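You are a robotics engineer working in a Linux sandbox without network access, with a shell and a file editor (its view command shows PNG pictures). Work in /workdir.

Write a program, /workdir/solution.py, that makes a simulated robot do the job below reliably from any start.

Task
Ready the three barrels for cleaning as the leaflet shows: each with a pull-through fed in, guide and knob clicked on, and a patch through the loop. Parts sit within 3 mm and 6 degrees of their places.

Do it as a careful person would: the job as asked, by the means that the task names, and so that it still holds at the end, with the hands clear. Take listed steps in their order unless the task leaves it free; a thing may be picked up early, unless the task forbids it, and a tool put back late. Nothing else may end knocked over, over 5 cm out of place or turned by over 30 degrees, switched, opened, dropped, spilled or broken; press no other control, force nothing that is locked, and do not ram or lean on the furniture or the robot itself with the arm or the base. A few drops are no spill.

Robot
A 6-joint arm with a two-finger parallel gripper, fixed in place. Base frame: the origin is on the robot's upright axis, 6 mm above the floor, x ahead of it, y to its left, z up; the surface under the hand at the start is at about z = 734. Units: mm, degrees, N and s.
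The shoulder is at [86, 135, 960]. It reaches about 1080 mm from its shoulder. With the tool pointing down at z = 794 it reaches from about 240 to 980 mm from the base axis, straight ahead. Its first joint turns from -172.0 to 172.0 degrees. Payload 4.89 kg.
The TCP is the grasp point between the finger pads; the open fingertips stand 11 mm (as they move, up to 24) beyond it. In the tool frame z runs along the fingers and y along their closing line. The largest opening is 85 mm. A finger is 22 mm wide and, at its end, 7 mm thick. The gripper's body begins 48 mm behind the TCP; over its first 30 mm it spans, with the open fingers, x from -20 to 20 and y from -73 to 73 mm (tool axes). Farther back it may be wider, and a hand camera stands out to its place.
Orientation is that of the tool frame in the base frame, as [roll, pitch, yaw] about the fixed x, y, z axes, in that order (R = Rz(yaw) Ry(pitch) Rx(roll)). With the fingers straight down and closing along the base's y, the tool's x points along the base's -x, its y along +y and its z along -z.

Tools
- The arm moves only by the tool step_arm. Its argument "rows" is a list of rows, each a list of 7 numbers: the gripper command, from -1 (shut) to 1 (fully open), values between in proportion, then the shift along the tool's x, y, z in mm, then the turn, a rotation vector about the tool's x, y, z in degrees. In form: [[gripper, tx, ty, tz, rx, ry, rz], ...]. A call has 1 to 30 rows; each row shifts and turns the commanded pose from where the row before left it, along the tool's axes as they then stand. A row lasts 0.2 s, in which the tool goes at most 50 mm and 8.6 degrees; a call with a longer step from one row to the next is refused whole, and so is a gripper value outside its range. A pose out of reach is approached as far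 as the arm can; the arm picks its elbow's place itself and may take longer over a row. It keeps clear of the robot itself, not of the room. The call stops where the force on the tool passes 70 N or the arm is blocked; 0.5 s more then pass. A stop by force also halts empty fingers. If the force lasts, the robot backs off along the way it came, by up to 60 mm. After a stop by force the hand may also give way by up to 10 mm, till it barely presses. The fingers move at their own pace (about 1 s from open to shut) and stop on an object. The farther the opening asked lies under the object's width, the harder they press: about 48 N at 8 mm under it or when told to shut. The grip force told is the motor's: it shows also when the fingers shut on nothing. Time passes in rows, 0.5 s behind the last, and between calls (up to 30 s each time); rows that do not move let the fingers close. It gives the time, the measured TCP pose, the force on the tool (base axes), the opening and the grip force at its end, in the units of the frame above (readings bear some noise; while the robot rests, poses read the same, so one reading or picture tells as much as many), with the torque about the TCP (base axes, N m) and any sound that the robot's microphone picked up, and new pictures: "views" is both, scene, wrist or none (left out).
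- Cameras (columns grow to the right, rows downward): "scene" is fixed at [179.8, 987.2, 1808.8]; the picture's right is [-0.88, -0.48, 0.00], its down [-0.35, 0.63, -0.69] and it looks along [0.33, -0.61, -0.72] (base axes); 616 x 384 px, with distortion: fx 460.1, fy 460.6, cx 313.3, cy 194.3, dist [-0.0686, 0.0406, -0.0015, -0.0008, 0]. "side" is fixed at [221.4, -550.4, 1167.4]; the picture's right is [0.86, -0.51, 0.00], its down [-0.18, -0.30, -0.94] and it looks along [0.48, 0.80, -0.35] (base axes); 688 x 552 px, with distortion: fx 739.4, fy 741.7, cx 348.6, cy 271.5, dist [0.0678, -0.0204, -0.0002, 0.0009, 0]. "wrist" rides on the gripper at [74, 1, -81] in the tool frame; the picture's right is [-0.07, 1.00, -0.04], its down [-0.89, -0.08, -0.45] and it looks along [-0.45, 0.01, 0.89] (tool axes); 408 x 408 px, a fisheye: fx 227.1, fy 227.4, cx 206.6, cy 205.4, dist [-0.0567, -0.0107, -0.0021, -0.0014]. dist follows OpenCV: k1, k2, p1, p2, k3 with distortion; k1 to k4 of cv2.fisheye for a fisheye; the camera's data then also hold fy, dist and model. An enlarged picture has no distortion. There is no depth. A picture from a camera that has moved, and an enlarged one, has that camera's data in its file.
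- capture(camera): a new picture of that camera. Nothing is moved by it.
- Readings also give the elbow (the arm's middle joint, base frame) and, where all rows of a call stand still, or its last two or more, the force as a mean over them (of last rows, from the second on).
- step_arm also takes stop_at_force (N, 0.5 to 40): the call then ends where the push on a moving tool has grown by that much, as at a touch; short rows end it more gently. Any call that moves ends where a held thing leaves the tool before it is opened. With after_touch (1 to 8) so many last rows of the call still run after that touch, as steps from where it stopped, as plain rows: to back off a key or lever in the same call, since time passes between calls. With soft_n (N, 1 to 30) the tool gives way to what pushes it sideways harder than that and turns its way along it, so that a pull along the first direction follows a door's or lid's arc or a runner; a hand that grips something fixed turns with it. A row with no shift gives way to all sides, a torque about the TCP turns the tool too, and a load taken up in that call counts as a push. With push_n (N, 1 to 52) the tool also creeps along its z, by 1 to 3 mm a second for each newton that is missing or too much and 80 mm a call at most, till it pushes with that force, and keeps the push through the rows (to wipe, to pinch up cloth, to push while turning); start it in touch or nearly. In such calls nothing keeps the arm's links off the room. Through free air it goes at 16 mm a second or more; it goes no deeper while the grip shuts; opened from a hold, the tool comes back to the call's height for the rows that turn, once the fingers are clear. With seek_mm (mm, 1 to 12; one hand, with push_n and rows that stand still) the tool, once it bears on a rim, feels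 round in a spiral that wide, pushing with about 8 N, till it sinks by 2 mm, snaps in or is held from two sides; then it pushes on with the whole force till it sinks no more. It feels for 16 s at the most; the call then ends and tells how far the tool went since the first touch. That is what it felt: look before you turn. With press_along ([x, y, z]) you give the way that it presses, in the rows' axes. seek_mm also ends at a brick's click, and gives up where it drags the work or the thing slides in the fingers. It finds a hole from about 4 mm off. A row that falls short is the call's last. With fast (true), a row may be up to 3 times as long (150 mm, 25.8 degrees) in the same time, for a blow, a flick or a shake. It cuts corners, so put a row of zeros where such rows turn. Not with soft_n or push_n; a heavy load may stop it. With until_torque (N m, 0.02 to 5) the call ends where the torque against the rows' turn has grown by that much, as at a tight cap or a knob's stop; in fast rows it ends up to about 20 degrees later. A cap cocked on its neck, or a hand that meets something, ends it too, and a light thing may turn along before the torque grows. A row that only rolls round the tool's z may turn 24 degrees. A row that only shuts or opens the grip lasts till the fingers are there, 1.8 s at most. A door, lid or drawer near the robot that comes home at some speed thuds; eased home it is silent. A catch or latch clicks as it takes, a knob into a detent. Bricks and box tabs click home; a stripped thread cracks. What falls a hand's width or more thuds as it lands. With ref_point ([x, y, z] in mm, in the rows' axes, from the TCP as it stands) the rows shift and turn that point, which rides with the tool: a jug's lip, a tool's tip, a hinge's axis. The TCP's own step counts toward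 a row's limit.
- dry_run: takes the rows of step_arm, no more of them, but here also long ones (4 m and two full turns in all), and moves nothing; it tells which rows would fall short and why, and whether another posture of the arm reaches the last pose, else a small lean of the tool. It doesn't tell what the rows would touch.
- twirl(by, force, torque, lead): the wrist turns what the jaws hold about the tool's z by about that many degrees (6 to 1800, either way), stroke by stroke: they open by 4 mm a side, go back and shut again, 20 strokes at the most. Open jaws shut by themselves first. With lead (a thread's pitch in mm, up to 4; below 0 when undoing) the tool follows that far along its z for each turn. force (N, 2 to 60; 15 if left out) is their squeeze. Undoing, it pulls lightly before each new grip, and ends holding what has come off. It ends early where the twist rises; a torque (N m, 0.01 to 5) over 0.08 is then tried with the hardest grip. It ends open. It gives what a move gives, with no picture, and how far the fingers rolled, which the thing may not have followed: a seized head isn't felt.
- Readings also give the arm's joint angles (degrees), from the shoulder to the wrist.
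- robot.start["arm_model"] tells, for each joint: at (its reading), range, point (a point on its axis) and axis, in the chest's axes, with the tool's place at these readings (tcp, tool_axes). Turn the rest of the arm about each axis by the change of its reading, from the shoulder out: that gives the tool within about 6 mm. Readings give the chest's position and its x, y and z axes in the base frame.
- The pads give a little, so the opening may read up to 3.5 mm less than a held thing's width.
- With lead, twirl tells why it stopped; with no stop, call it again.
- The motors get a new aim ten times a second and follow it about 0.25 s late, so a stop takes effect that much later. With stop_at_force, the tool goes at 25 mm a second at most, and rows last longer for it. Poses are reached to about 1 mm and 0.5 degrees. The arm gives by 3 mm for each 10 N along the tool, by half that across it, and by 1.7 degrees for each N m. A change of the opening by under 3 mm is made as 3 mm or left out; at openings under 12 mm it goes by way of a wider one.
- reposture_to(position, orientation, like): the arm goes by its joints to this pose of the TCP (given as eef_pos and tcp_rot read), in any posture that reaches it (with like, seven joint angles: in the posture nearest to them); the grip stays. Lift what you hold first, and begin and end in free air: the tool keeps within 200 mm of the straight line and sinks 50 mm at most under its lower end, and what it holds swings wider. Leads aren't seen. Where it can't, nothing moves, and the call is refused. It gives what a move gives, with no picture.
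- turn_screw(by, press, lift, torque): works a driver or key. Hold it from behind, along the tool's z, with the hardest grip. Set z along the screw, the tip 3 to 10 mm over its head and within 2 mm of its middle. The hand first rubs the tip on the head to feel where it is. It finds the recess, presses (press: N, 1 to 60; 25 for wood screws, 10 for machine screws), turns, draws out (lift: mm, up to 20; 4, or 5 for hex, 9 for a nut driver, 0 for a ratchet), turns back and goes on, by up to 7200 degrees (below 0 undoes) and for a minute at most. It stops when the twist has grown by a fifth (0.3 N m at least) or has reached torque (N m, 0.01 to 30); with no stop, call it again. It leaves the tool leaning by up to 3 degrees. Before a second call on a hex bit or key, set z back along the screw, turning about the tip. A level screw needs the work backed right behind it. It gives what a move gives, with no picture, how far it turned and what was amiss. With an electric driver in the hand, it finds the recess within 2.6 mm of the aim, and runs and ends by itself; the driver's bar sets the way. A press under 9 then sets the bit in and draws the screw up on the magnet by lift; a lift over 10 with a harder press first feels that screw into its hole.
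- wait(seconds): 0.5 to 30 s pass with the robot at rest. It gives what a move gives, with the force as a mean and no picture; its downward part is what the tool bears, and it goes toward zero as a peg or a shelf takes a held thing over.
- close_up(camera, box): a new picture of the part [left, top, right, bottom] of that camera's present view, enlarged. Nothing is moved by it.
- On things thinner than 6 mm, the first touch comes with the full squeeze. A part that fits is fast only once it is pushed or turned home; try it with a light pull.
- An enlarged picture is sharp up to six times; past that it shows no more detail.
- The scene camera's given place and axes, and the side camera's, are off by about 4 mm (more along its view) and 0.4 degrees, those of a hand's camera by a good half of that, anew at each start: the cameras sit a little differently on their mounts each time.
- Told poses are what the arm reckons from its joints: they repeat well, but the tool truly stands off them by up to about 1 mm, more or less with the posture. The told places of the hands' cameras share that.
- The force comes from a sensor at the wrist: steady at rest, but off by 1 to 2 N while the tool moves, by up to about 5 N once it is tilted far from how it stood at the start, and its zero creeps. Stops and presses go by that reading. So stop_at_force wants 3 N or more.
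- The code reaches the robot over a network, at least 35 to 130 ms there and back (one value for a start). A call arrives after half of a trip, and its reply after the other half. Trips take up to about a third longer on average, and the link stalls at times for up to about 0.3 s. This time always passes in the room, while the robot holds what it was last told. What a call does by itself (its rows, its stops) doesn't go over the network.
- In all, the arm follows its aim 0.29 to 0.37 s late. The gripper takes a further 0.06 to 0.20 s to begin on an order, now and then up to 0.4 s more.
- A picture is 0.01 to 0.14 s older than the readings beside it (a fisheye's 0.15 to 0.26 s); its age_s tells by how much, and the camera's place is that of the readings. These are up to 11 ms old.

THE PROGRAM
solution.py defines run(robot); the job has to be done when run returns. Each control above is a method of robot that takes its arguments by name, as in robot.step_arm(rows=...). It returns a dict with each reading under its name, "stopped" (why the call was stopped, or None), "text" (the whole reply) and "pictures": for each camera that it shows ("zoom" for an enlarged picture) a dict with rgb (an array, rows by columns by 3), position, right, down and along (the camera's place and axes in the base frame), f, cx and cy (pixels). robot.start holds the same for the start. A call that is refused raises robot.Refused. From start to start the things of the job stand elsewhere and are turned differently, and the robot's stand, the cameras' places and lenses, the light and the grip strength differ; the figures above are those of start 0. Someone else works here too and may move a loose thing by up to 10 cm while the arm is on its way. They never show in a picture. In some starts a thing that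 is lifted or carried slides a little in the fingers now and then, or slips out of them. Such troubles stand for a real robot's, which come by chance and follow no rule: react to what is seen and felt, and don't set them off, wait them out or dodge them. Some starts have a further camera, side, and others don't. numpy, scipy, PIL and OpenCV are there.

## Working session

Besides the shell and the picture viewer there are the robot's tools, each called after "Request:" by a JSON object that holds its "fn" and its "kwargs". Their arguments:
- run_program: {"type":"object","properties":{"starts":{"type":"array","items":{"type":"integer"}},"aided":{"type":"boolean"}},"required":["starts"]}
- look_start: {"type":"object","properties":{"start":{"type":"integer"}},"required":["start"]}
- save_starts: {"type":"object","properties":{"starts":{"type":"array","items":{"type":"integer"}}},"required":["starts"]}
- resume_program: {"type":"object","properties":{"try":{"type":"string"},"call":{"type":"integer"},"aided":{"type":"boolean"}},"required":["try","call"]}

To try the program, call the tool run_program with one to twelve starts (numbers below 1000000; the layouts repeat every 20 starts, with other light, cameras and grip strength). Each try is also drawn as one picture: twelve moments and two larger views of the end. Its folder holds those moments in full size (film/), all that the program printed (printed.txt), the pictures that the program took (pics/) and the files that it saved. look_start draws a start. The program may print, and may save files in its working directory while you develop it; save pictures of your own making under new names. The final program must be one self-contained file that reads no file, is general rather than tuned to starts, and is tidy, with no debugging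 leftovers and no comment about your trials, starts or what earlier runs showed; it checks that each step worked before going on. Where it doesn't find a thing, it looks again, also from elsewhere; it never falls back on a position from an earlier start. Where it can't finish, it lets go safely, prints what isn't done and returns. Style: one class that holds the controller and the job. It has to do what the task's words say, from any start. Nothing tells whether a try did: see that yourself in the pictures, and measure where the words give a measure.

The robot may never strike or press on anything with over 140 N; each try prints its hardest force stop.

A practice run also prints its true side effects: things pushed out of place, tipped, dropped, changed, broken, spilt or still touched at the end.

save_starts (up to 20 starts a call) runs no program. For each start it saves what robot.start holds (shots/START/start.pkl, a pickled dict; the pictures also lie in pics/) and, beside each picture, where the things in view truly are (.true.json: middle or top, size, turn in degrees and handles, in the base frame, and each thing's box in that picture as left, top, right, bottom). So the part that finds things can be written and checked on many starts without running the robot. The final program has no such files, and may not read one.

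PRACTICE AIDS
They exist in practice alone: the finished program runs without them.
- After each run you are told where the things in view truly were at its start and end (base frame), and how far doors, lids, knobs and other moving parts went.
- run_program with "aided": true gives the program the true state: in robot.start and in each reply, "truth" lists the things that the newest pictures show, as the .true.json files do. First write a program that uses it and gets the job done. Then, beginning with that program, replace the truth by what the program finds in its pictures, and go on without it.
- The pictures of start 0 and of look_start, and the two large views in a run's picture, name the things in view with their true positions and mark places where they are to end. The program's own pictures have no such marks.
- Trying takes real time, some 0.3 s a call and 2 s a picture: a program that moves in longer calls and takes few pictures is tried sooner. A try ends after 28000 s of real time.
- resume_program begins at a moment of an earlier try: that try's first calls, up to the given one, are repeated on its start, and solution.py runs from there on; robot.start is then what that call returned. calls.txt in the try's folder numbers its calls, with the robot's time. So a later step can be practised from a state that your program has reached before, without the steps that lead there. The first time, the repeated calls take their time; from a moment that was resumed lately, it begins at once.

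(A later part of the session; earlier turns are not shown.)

View /workdir/v/m.png

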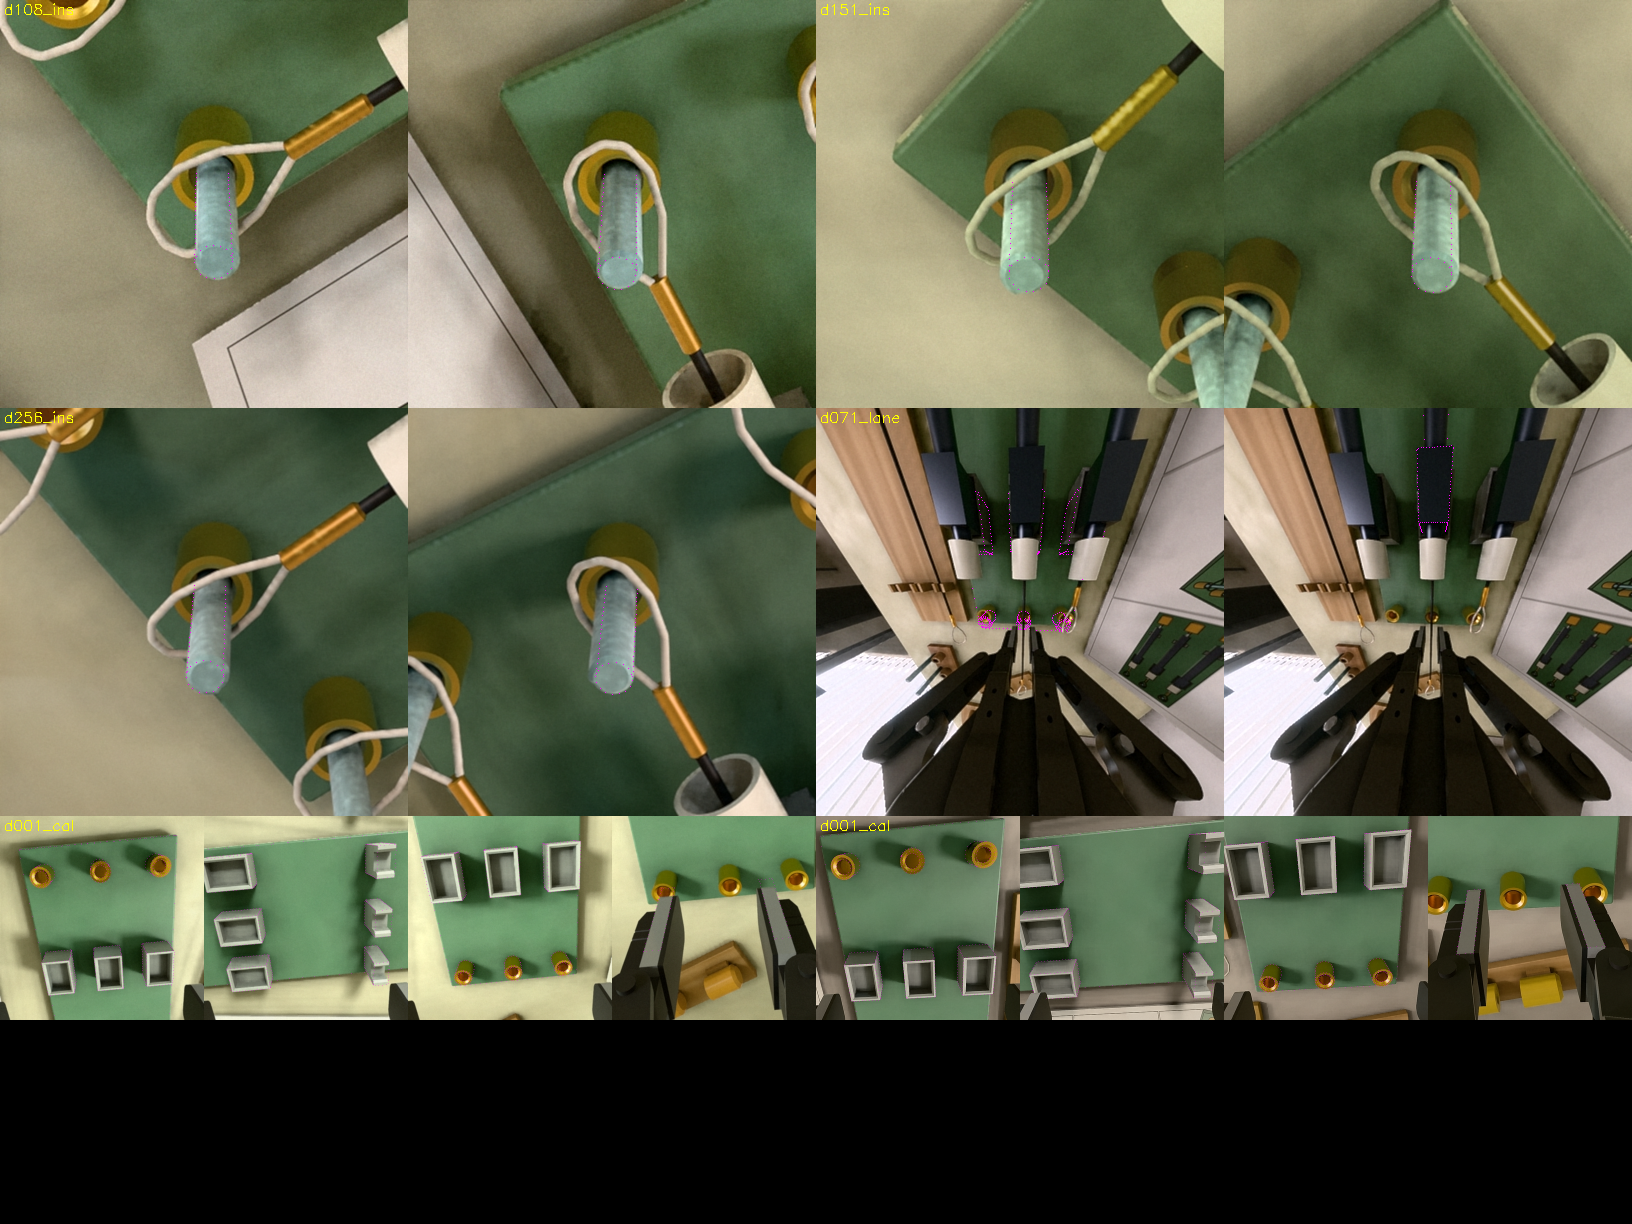

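```bash
cd /workdir && wc -l src/*.py dev.py && cat src/a_geom.py
```

```text
  215 src/a_geom.py
  141 src/b_vision.py
  109 src/c_search.py
   84 src/d_arm.py
  757 src/e_job.py
  101 dev.py
 1407 total
"""Ready three barrels for cleaning: barrels, guides, pull-throughs, knobs, patches, in the leaflet's order.

Poses are 4x4 matrices in the base frame (mm). Every part has its axis along its own x. Shapes are given at
their nominal size; the kit's true scale is measured on the stand. Things are found by colour and outline in the
wrist camera's pictures, and then placed exactly by fitting the edges of their shapes.
"""
from functools import cache
from types import SimpleNamespace as Record

import cv2
import numpy as np
from scipy.spatial.transform import Rotation

X, Y, Z = np.eye(3)
inv, norm = np.linalg.inv, np.linalg.norm


# ---------------------------------------------------------------- poses

def pose(position=(0, 0, 0), axes=np.eye(3)):
    result = np.eye(4)
    result[:3, :3], result[:3, 3] = axes, position
    return result


def turn(vector):
    """The rotation matrix of a rotation vector in degrees."""
    return Rotation.from_rotvec(vector, degrees=True).as_matrix()


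def turn_vector(axes):
    return Rotation.from_matrix(axes).as_rotvec(degrees=True)


def apply(frame, points):
    return np.asarray(points, float) @ frame[:3, :3].T + frame[:3, 3]


def shifted(frame, by):
    return pose(frame[:3, 3] + by, frame[:3, :3])


def swung(frame, vector, pivot):
    """The frame, turned about a point."""
    rotation = turn(vector)
    return pose(pivot + rotation @ (frame[:3, 3] - pivot), rotation @ frame[:3, :3])


def unit(v):
    return v / np.maximum(norm(v, axis=-1, keepdims=True), 1e-9)


def heading(degrees):
    return turn(Z * degrees)[:, 0]


def heading_of(v):
    return np.degrees(np.arctan2(v[1], v[0]))


def angle(a, b):
    return np.degrees(np.arctan2(norm(np.cross(a, b)), np.dot(a, b)))


def axes_along(x, up=Z):
    """Axes with the given x, whose z is as near to up as it can be."""
    x = unit(np.asarray(x, float))
    y = np.cross(up, x)
    y = unit(y if norm(y) > 1e-3 else np.cross(X, x))
    return np.column_stack([x, y, np.cross(x, y)])


# ---------------------------------------------------------------- shapes

def box(low, high, frame=np.eye(4)):
    low, high = np.minimum(low, high), np.maximum(low, high)
    return Record(frame=frame @ pose((low + high) / 2), half=(high - low) / 2, outer=None)


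def turned(outer, inner=None, frame=np.eye(4)):
    """A solid of revolution about x, from (x, radius) points of its outside and of its hole."""
    return Record(frame=frame, outer=np.array(outer, float), inner=None if inner is None else np.array(inner, float))


def wire(a, b, radius):
    a, b = np.array(a, float), np.array(b, float)
    return turned([(0, radius), (norm(b - a), radius)], frame=pose(a, axes_along(b - a)))


def distance_to(solids, points):
    """About how far the points are outside the solids; below zero inside."""
    nearest = np.full(points.shape[:-1], np.inf)
    for solid in solids:
        local = (points - solid.frame[:3, 3]) @ solid.frame[:3, :3]
        if solid.outer is None:
            gap = (np.abs(local) - solid.half).max(-1)
        else:
            x, radius = local[..., 0], np.hypot(local[..., 1], local[..., 2])
            ends = np.maximum(solid.outer[0, 0] - x, x - solid.outer[-1, 0])
            gap = np.maximum(radius - np.interp(x, *solid.outer.T), ends)
            if solid.inner is not None:
                gap = np.maximum(gap, np.interp(x, *solid.inner.T, left=-99, right=-99) - radius)
        nearest = np.minimum(nearest, gap)
    return nearest


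def edges_of(solid, spacing):
    """Rows of point, tangent and signed radius. A radius marks the outline of a cylinder about that point."""
    def spread(low, high, least=3, most=24):
        count = int(np.clip((high - low) / spacing, least, most))
        return low + (np.arange(count) + 0.5) * (high - low) / count

    rows = []
    if solid.outer is None:
        for k, along in enumerate((X, Y, Z)):
            for signs in ((0, 1, 1), (0, 1, -1), (0, -1, 1), (0, -1, -1)):
                corner = solid.half * np.roll(signs, k)
                rows += [[*(corner + t * along), *along, 0] for t in spread(-solid.half[k], solid.half[k])]
    else:
        for (x0, r0), (x1, r1) in zip(solid.outer, solid.outer[1:]):
            if r0 == r1:
                rows += [[x, 0, 0, *X, r] for x in spread(x0, x1) for r in (r0, -r0)]
        for x, r in [*solid.outer, *([] if solid.inner is None else solid.inner)]:
            if r > 1.5:
                for a in spread(0, 2 * np.pi * r, 16, 48) / r:
                    rows.append([x, r * np.cos(a), r * np.sin(a), 0, -np.sin(a), np.cos(a), 0])
    rows = np.array(rows)
    return np.column_stack([apply(solid.frame, rows[:, :3]), rows[:, 3:6] @ solid.frame[:3, :3].T, rows[:, 6]])


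def shape(solids, spacing=1.5):
    edges = np.vstack([edges_of(solid, spacing) for solid in solids])
    return Record(solids=solids, edges=edges, low=edges[:, :3].min(0) - 1, high=edges[:, :3].max(0) + 1)


LANES = (52.9, 0, -52.9)
PLATE_TOP = 12
MUZZLE_X, FORK_X, POCKET_X, BREECH_X, FUNNEL_X, CUP_X = -117.1, -86, 46.5, 82.9, 100.7, 149.5
TIP_X, NECK_X, LOOP_X = -138, -118, 138
KNOB_HALF, KNOB_DEPTH = 16.5, 14
UPRIGHT = axes_along(Z)
LOOP = [(138, 0.8), (150, 7.2), (160, 9.6), (168, 7.6), (172.4, 2.6)]
LOOP = [(x, y, 0) for x, y in LOOP] + [(x, -y, 0) for x, y in LOOP[::-1]]
POCKETS = [box((POCKET_X - 20.1, y - 14, PLATE_TOP), (POCKET_X + 20.1, y + 14, 36.1)) for y in LANES]
FORKS = [box((FORK_X - 7.2, y - 12.8, PLATE_TOP), (FORK_X + 7.2, y + 12.8, 48.9)) for y in LANES]
CUPS = [turned([(PLATE_TOP, 9.1), (32.7, 9.1)], [(30.6, 5.4), (32.7, 7.4)], pose((CUP_X, y, 0), UPRIGHT)) for y in LANES]
FERRULE, CRIMP = turned([(-138, 1), (-137, 2), (-118, 2)]), turned([(118, 2.25), (138, 2.25)])
SHAPES = {
    'stand': shape([box((-173, -73, 0), (173, 73, PLATE_TOP)), *POCKETS, *FORKS, *CUPS], 3),
    'barrel': shape([turned([(-100, 7), (100, 7)]), box((47.3, -10.2, -20), (79.9, 10.2, 10.1))]),
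    'guide': shape([turned([(-14.4, 11.25), (14.4, 11.25)],
                           [(-14.4, 8.75), (-12.85, 7.2), (-3.4, 7.2), (-3.3, 3), (14.4, 9.4)])]),
    'pull-through': shape([FERRULE, wire(-118 * X, -94 * X, 1.5), wire(-94 * X, 118 * X, 1.5), CRIMP,
                           *[wire(a, b, 0.8) for a, b in zip(LOOP, LOOP[1:])]]),
    'knob': shape([turned([(-16.5, 8.1), (-13.4, 11.25), (16.5, 11.25)], [(13.3, 2.2), (16.5, 5.4)])]),
    'patch': shape([turned([(-26, 4.6), (25.7, 4.6)])]),
}
SQUASHED_PATCH = shape([turned([(-26, 3.6), (25.7, 3.6)])])


def thing(kind, where, scale=1, form=None):
    """A shape at a pose. Its name stays with every changed copy of it."""
    return Record(name=object(), kind=kind, shape=form or SHAPES[kind], pose=where, scale=scale)


def changed(record, **fields):
    return Record(**{**vars(record), **fields})


def cropped(part, keep):
    """The part with only those of its edges that are marked."""
    return changed(part, shape=changed(part.shape, edges=part.shape.edges[keep]))


def frame_of(part):
    return part.pose @ np.diag([part.scale] * 3 + [1])


def clearance(things, points, limit=30):
    """How far each point is from the nearest of the things, up to the limit."""
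    nearest = np.full(points.shape[:-1], float(limit))
    for other in things:
        local = apply(inv(frame_of(other)), points)
        near = ((local > other.shape.low - limit) & (local < other.shape.high + limit)).all(-1)
        if near.any():
            nearest[near] = np.minimum(nearest[near], distance_to(other.shape.solids, local[near]) * other.scale)
    return nearest


def fingertip(opening):
    """How far the fingertips stand beyond the TCP; the fingers swing on links."""
    return -32.95 + np.sqrt(57.15 ** 2 - (opening / 2 - 4.9) ** 2)


@cache
def hand_shape(opening):
    tip, half = fingertip(opening), opening / 2
    solids = []
    for s in (1, -1):
        solids += [box((-11, s * half, tip - 37.5), (11, s * (half + 7.5), tip)),
                   box((-8, s * (half + 7), tip - 45), (8, s * (half + 15), tip - 5)),
                   box((-18, s * half, -78), (18, s * (half + 16), tip - 39)),
                   box((-14, s * half, -100), (14, s * (half * 0.2 + 65), tip - 47))]
    return shape(solids, 4)


def hand(tool, opening):
    return thing('hand', tool, form=hand_shape(round(opening)))


def pads(tool, opening):
    """The bright sides of the finger pads, as a mark by which the camera sees where the tool is."""
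    tip, half = fingertip(opening), opening / 2
    sides = [box((10.99, s * (half + 1.55), tip - 35.8), (11, s * (half + 6.7), tip - 2)) for s in (1, -1)]
    return thing('pads', tool, form=shape(sides, 2))
```

```bash
cd /workdir && cat src/b_vision.py src/c_search.py
```

```text
# ---------------------------------------------------------------- pictures

def camera_of(picture):
    axes = np.column_stack([picture['right'], picture['down'], picture['along']])
    return pose(picture['position'], Rotation.from_matrix(axes).as_matrix())


def view_of(picture, camera, blockers):
    """A pinhole picture with its camera's pose and the things that may stand in its way."""
    tone = np.log(cv2.GaussianBlur(picture['rgb'].astype(np.float32), (0, 0), 0.8) + 50)
    streaks = cv2.blur(tone, (1, 7))
    grain = max(np.percentile(norm(streaks[:, 2:] - streaks[:, :-2], axis=2), 35), 0.005)
    return Record(tone=tone, grain=grain, camera=camera, f=picture['f'],
                  centre=np.array([picture['cx'], picture['cy']]), blockers=blockers)


def project(view, points):
    local = apply(inv(view.camera), points)
    return view.centre + view.f * local[..., :2] / np.maximum(local[..., 2:], 1)


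def within(view, pixels, margin=4):
    return ((pixels > margin) & (pixels < np.array(view.tone.shape[1::-1]) - 1 - margin)).all(-1)


def sample(image, pixels):
    pixels = pixels.astype(np.float32)
    return cv2.remap(image, pixels[..., 0], pixels[..., 1], cv2.INTER_LINEAR, borderMode=cv2.BORDER_REPLICATE)


def hidden(view, points, things):
    shares = np.concatenate([np.geomspace(0.003, 0.1, 14), np.arange(0.12, 0.8, 0.02)])
    rays = points[:, None] + (view.camera[:3, 3] - points)[:, None] * shares[:, None]
    return clearance(things, rays, 0).min(1) < -0.12


def visible_edges(part, view):
    """The points and tangents, in the shape's own frame, of the edges that the view shows."""
    frame = frame_of(part)
    points, tangents, radii = np.split(part.shape.edges, [3, 6], axis=1)
    to_eye = apply(inv(frame), view.camera[:3, 3]) - points
    to_eye -= tangents * (to_eye * tangents).sum(1, keepdims=True)
    sine = np.minimum(np.abs(radii) / np.maximum(norm(to_eye, axis=1, keepdims=True), 1e-6), 1)
    points = points + unit(np.cross(tangents, to_eye)) * radii * np.sqrt(1 - sine ** 2)
    points = points + unit(to_eye) * np.abs(radii) * sine
    seen = within(view, project(view, apply(frame, points))) & (sine[:, 0] < 0.9)
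    blockers = [part] + [other for other in view.blockers if other.name is not part.name]
    seen[seen] = ~hidden(view, apply(frame, points[seen]), blockers)
    return points[seen], tangents[seen]


def outline_shift(part, moved, view):
    """By how many pixels the part's edges lie elsewhere in the view once it has moved."""
    points, tangents = visible_edges(part, view)
    here, ahead, there = (project(view, apply(frame_of(which), points + by * tangents))
                          for which, by in ((part, 0), (part, 0.1), (moved, 0)))
    return np.percentile(np.abs(((there - here) * unit(ahead - here)[:, ::-1]) @ (1, -1)), 95)


def edge_peaks(view, pixels, normals, reach):
    """The offsets and strengths (0 to 1) of the colour steps that lie along each normal."""
    offsets = np.arange(-reach - 4, reach + 5)
    line = pixels[:, None] + offsets[:, None] * normals[:, None]
    aside = normals[:, None, ::-1] * (1, -1)
    tone = np.mean([sample(view.tone, line + k * aside) for k in (-3, -1.5, 0, 1.5, 3)], axis=0)
    step = norm(tone[:, 2:] - tone[:, :-2], axis=2)
    before, here, after = step[:, 2:-4], step[:, 3:-3], step[:, 4:-2]
    rise = np.maximum(here - np.minimum(step[:, :-6], step[:, 6:]), 0)
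    strength = np.where((here >= before) & (here > after), rise ** 2 / (rise ** 2 + (4 * view.grain) ** 2), 0)
    offsets = offsets[4:-4] + 0.5 * (after - before) / np.maximum(2 * here - before - after, 1e-6) * (strength > 0)
    return offsets, strength


def fit(sightings, spread):
    """The parameters that lay the shapes' edges best on the pictures, and the share of edges then matched.

    sightings(parameters) gives pairs of a thing and a view of it; spread is each parameter's likely size.
    A random search that narrows step by step finds the basin, and least squares finish.
    """
    spread = np.array(spread, float)
    best, chance = np.zeros(len(spread)), np.random.default_rng(0)

    def pixels_at(scaled, along=0.0):
        return [project(view, apply(frame_of(part), points + along * tangents))
                for (part, view), (points, tangents) in zip(sightings(scaled * spread), edges)]

    for width in (1, 0.3, 0):
        pairs = sightings(best * spread)
        edges = [visible_edges(part, view) for part, view in pairs]
        pixels = pixels_at(best)
        if sum(map(len, pixels)) < 10:
            return best * spread, 0.0
        normals = [unit(ahead - here)[:, ::-1] * (1, -1) for here, ahead in zip(pixels, pixels_at(best, 0.1))]
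        slopes = np.column_stack([((np.vstack(pixels_at(best + nudge)) - np.vstack(pixels)) * np.vstack(normals)).sum(1)
                                  for nudge in np.eye(len(spread)) * 0.01]) / 0.01
        sway = norm(slopes, axis=1)
        reach = int(np.clip(2.5 * width * sway.max(), 6, 90))
        peaks = [edge_peaks(view, here, normal, reach)
                 for (_, view), here, normal in zip(pairs, pixels, normals) if len(here)]
        offsets, strength = (np.vstack(column) for column in zip(*peaks))
        rows, steps = np.arange(len(slopes)), np.zeros((1, len(spread)))
        for jitter in width * 0.55 ** np.arange(6 if width else 0):
            blur = np.clip(0.2 * jitter * sway, 1.3, 10)[:, None]
            table = np.pad(strength, ((0, 0), (25, 25)))
            table = np.max([np.roll(table, k, 1) * np.exp(-0.5 * (k / blur) ** 2)
                            for k in range(-int(2.4 * blur.max()), int(2.4 * blur.max()) + 1)], axis=0)
            steps = np.vstack([steps, chance.choice(steps, 1500) + jitter * chance.normal(size=(1500, len(spread)))])
            cells = np.clip(np.rint(steps @ slopes.T).astype(int) + reach + 25, 0, table.shape[1] - 1)
            merit = table[rows, cells].mean(1) - 0.003 * ((best + steps) ** 2).sum(1)
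            steps = steps[np.argsort(-merit)[:40]]
        step = steps[0]
        for blur in (2, 1.5, 1.2, 1.2, 1.2):
            misses = offsets - (slopes @ step)[:, None]
            weights = strength * np.exp(-0.5 * (misses / blur) ** 2)
            weighted = slopes.T * weights.sum(1) * 0.3
            pull = slopes.T @ (weights * misses).sum(1) * 0.3 - (best + step)
            step = step + np.linalg.solve(weighted @ slopes + np.eye(len(spread)), pull)
        best = best + step
    return best * spread, weights.max(1).mean()


def wobbled(views, by, correction=np.eye(4)):
    """The views with their cameras corrected and each turned a little, as their told poses bear noise."""
    return [changed(view, camera=view.camera @ correction @ pose(axes=turn([*wobble, 0])))
            for view, wobble in zip(views, np.reshape(by, (-1, 2)))]


def fitted(part, views, shift, swing, growth=0, wobble=0.06):
    """The part where the views show it, given its likely errors along and about its own axes and in its scale."""
    def moved(by):
        return changed(part, pose=part.pose @ pose(by[:3], turn(by[3:6])), scale=part.scale + by[6])

    by, match = fit(lambda by: [(moved(by), view) for view in wobbled(views, by[7:])],
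                    [*np.ones(3) * shift, *np.ones(3) * swing, growth, *[wobble] * 2 * len(views)])
    return changed(moved(by), match=match)


def best_fit(guesses, views, *doubt):
    return max((fitted(guess, views, *doubt) for guess in guesses), key=lambda part: part.match)


# ---------------------------------------------------------------- searching

def greenness(r, g, b):
    return np.clip(np.log(g / r), 0, 0.5)


def darkness(r, g, b):
    return -np.log(r)


def matt_darkness(r, g, b):
    """Darkness with narrow highlights filled in."""
    return cv2.morphologyEx(np.nan_to_num(darkness(r, g, b)), cv2.MORPH_CLOSE, np.ones((5, 5))) + 0 * r


def whiteness(r, g, b):
    return np.log(np.minimum(r, b))


def yellowness(r, g, b):
    """How much more yellow a colour is than the wooden racks, which make up most of what is yellowish."""
    yellow = 0.4 * (np.minimum(r, 1.4 * g) + g) - b
    wood = np.percentile(yellow[yellow > 5], 60) if (yellow > 5).any() else 0
    return np.log(np.maximum(yellow - min(wood, 45), 0) + 30)


def blueness(r, g, b):
    return np.clip(np.log(b / np.maximum(r, 0.9 * g)) - 0.03, 0, 0.1) * (g > 0.8 * np.nanmedian(g))


# For each kind: what makes it stand out, its length and width from above, and its height over the table.
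LOOKS = {
    'stand': (greenness, 346, 146, 12),
    'barrel': (matt_darkness, 200, 14, 29),
    'pull-through': (darkness, 236, 4, 23),
    'guide': (whiteness, 31, 22, 20),
    'knob': (yellowness, 33, 22, 20),
    'patch': (blueness, 14, 14, 36),
}
CELL = 1.5


def plan_view(views, points):
    """The tone at each of a grid of points, from the nearest view that shows it, and where that was taken from."""
    tone, eyes = np.full(points.shape, np.nan, np.float32), np.full(points.shape, 1e6)
    for view in views:
        pixels, eye = project(view, points), view.camera[:3, 3]
        better = within(view, pixels, 1) & (norm(points - eye, axis=2) < norm(points - eyes, axis=2))
        tone[better], eyes[better] = sample(view.tone, pixels)[better], eye
    return tone, eyes


def bars(image, length, width):
    """For each cell: how well a bar of that size (in cells) stands out there from all its sides, and its heading."""
    rows, columns = image.shape
    length, width, rim = int(length) | 1, int(width) | 1, int(np.clip(width / 4, 3, 7)) | 1
    best, headings = np.zeros_like(image), np.zeros_like(image)
    for degrees in np.arange(0, 180, min(30 * np.clip(width, 7, 35) / length, 10)):
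        rotation = turn(Z * -degrees)[:2, :2]
        size = np.abs(rotation) @ (columns, rows)
        warp = np.column_stack([rotation, (size - rotation @ (columns, rows)) / 2])
        level = cv2.warpAffine(image, warp, size.astype(int), borderValue=np.nan)
        unseen = np.isnan(level)
        inside = cv2.blur(np.where(unseen, np.float32(-50), level), (length, width))
        level[unseen] = 50
        side, end = cv2.blur(level, (length, rim)), cv2.blur(level, (max(rim, length // 12) | 1, width))
        beside, beyond = (width + rim) // 2, (length + max(rim, length // 12)) // 2 + 1
        sides = inside - np.maximum(np.roll(side, beside, 0), np.roll(side, -beside, 0))
        ends = inside - np.maximum(np.roll(end, beyond, 1), np.roll(end, -beyond, 1))
        score = np.cbrt(np.maximum(sides, 0) ** 2 * np.maximum(ends, 0))
        score = cv2.warpAffine(score, warp, (columns, rows), flags=cv2.WARP_INVERSE_MAP | cv2.INTER_LINEAR)
        headings[score > best] = degrees
        best = np.maximum(best, score)
    return best, headings


def search(kind, views, white, low, high, table, scale, count, taken=None):
    """Rough poses of what looks like that kind between the corners low and high, the likeliest first.

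    taken(point, sight) tells whether what shows along that line of sight is accounted for already.
    """
    feature, length, width, height = LOOKS[kind]
    x, y = np.meshgrid(np.arange(low[0], high[0], CELL), np.arange(low[1], high[1], CELL))
    points = np.dstack([x, y, np.full(x.shape, table + height)])
    tone, eyes = plan_view(views, points)
    colours = np.exp(tone - white).astype(np.float32)
    score, headings = bars(feature(*np.moveaxis(colours, 2, 0)), length * scale / CELL, width * scale / CELL)
    found = []
    while len(found) < count and score.max() > (0.3 * found[0].score if found else 0):
        cell = np.unravel_index(score.argmax(), score.shape)
        sight = (eyes[cell] - points[cell]) / (eyes[cell] - points[cell])[2]
        if not (taken and taken(points[cell], sight)):
            axes = UPRIGHT if kind == 'patch' else turn(Z * headings[cell])
            found.append(changed(thing(kind, pose(points[cell], axes), scale), score=score.max(), sight=sight))
        spent = (np.array(cell[::-1], float), (1.7 * length / CELL, (width + 12) / CELL), float(headings[cell]))
        cv2.fillConvexPoly(score, cv2.boxPoints(spent).astype(np.int32), 0)
    return found


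def either_way(part):
    """The part as it is, and end for end."""
    return [part, changed(part, pose=part.pose @ pose(axes=turn(Z * 180)))]


def showing(views, part):
    axis = apply(frame_of(part), np.linspace(part.shape.low * X, part.shape.high * X, 5))
    return [view for view in views if within(view, project(view, axis), 10).sum() >= 2]
```

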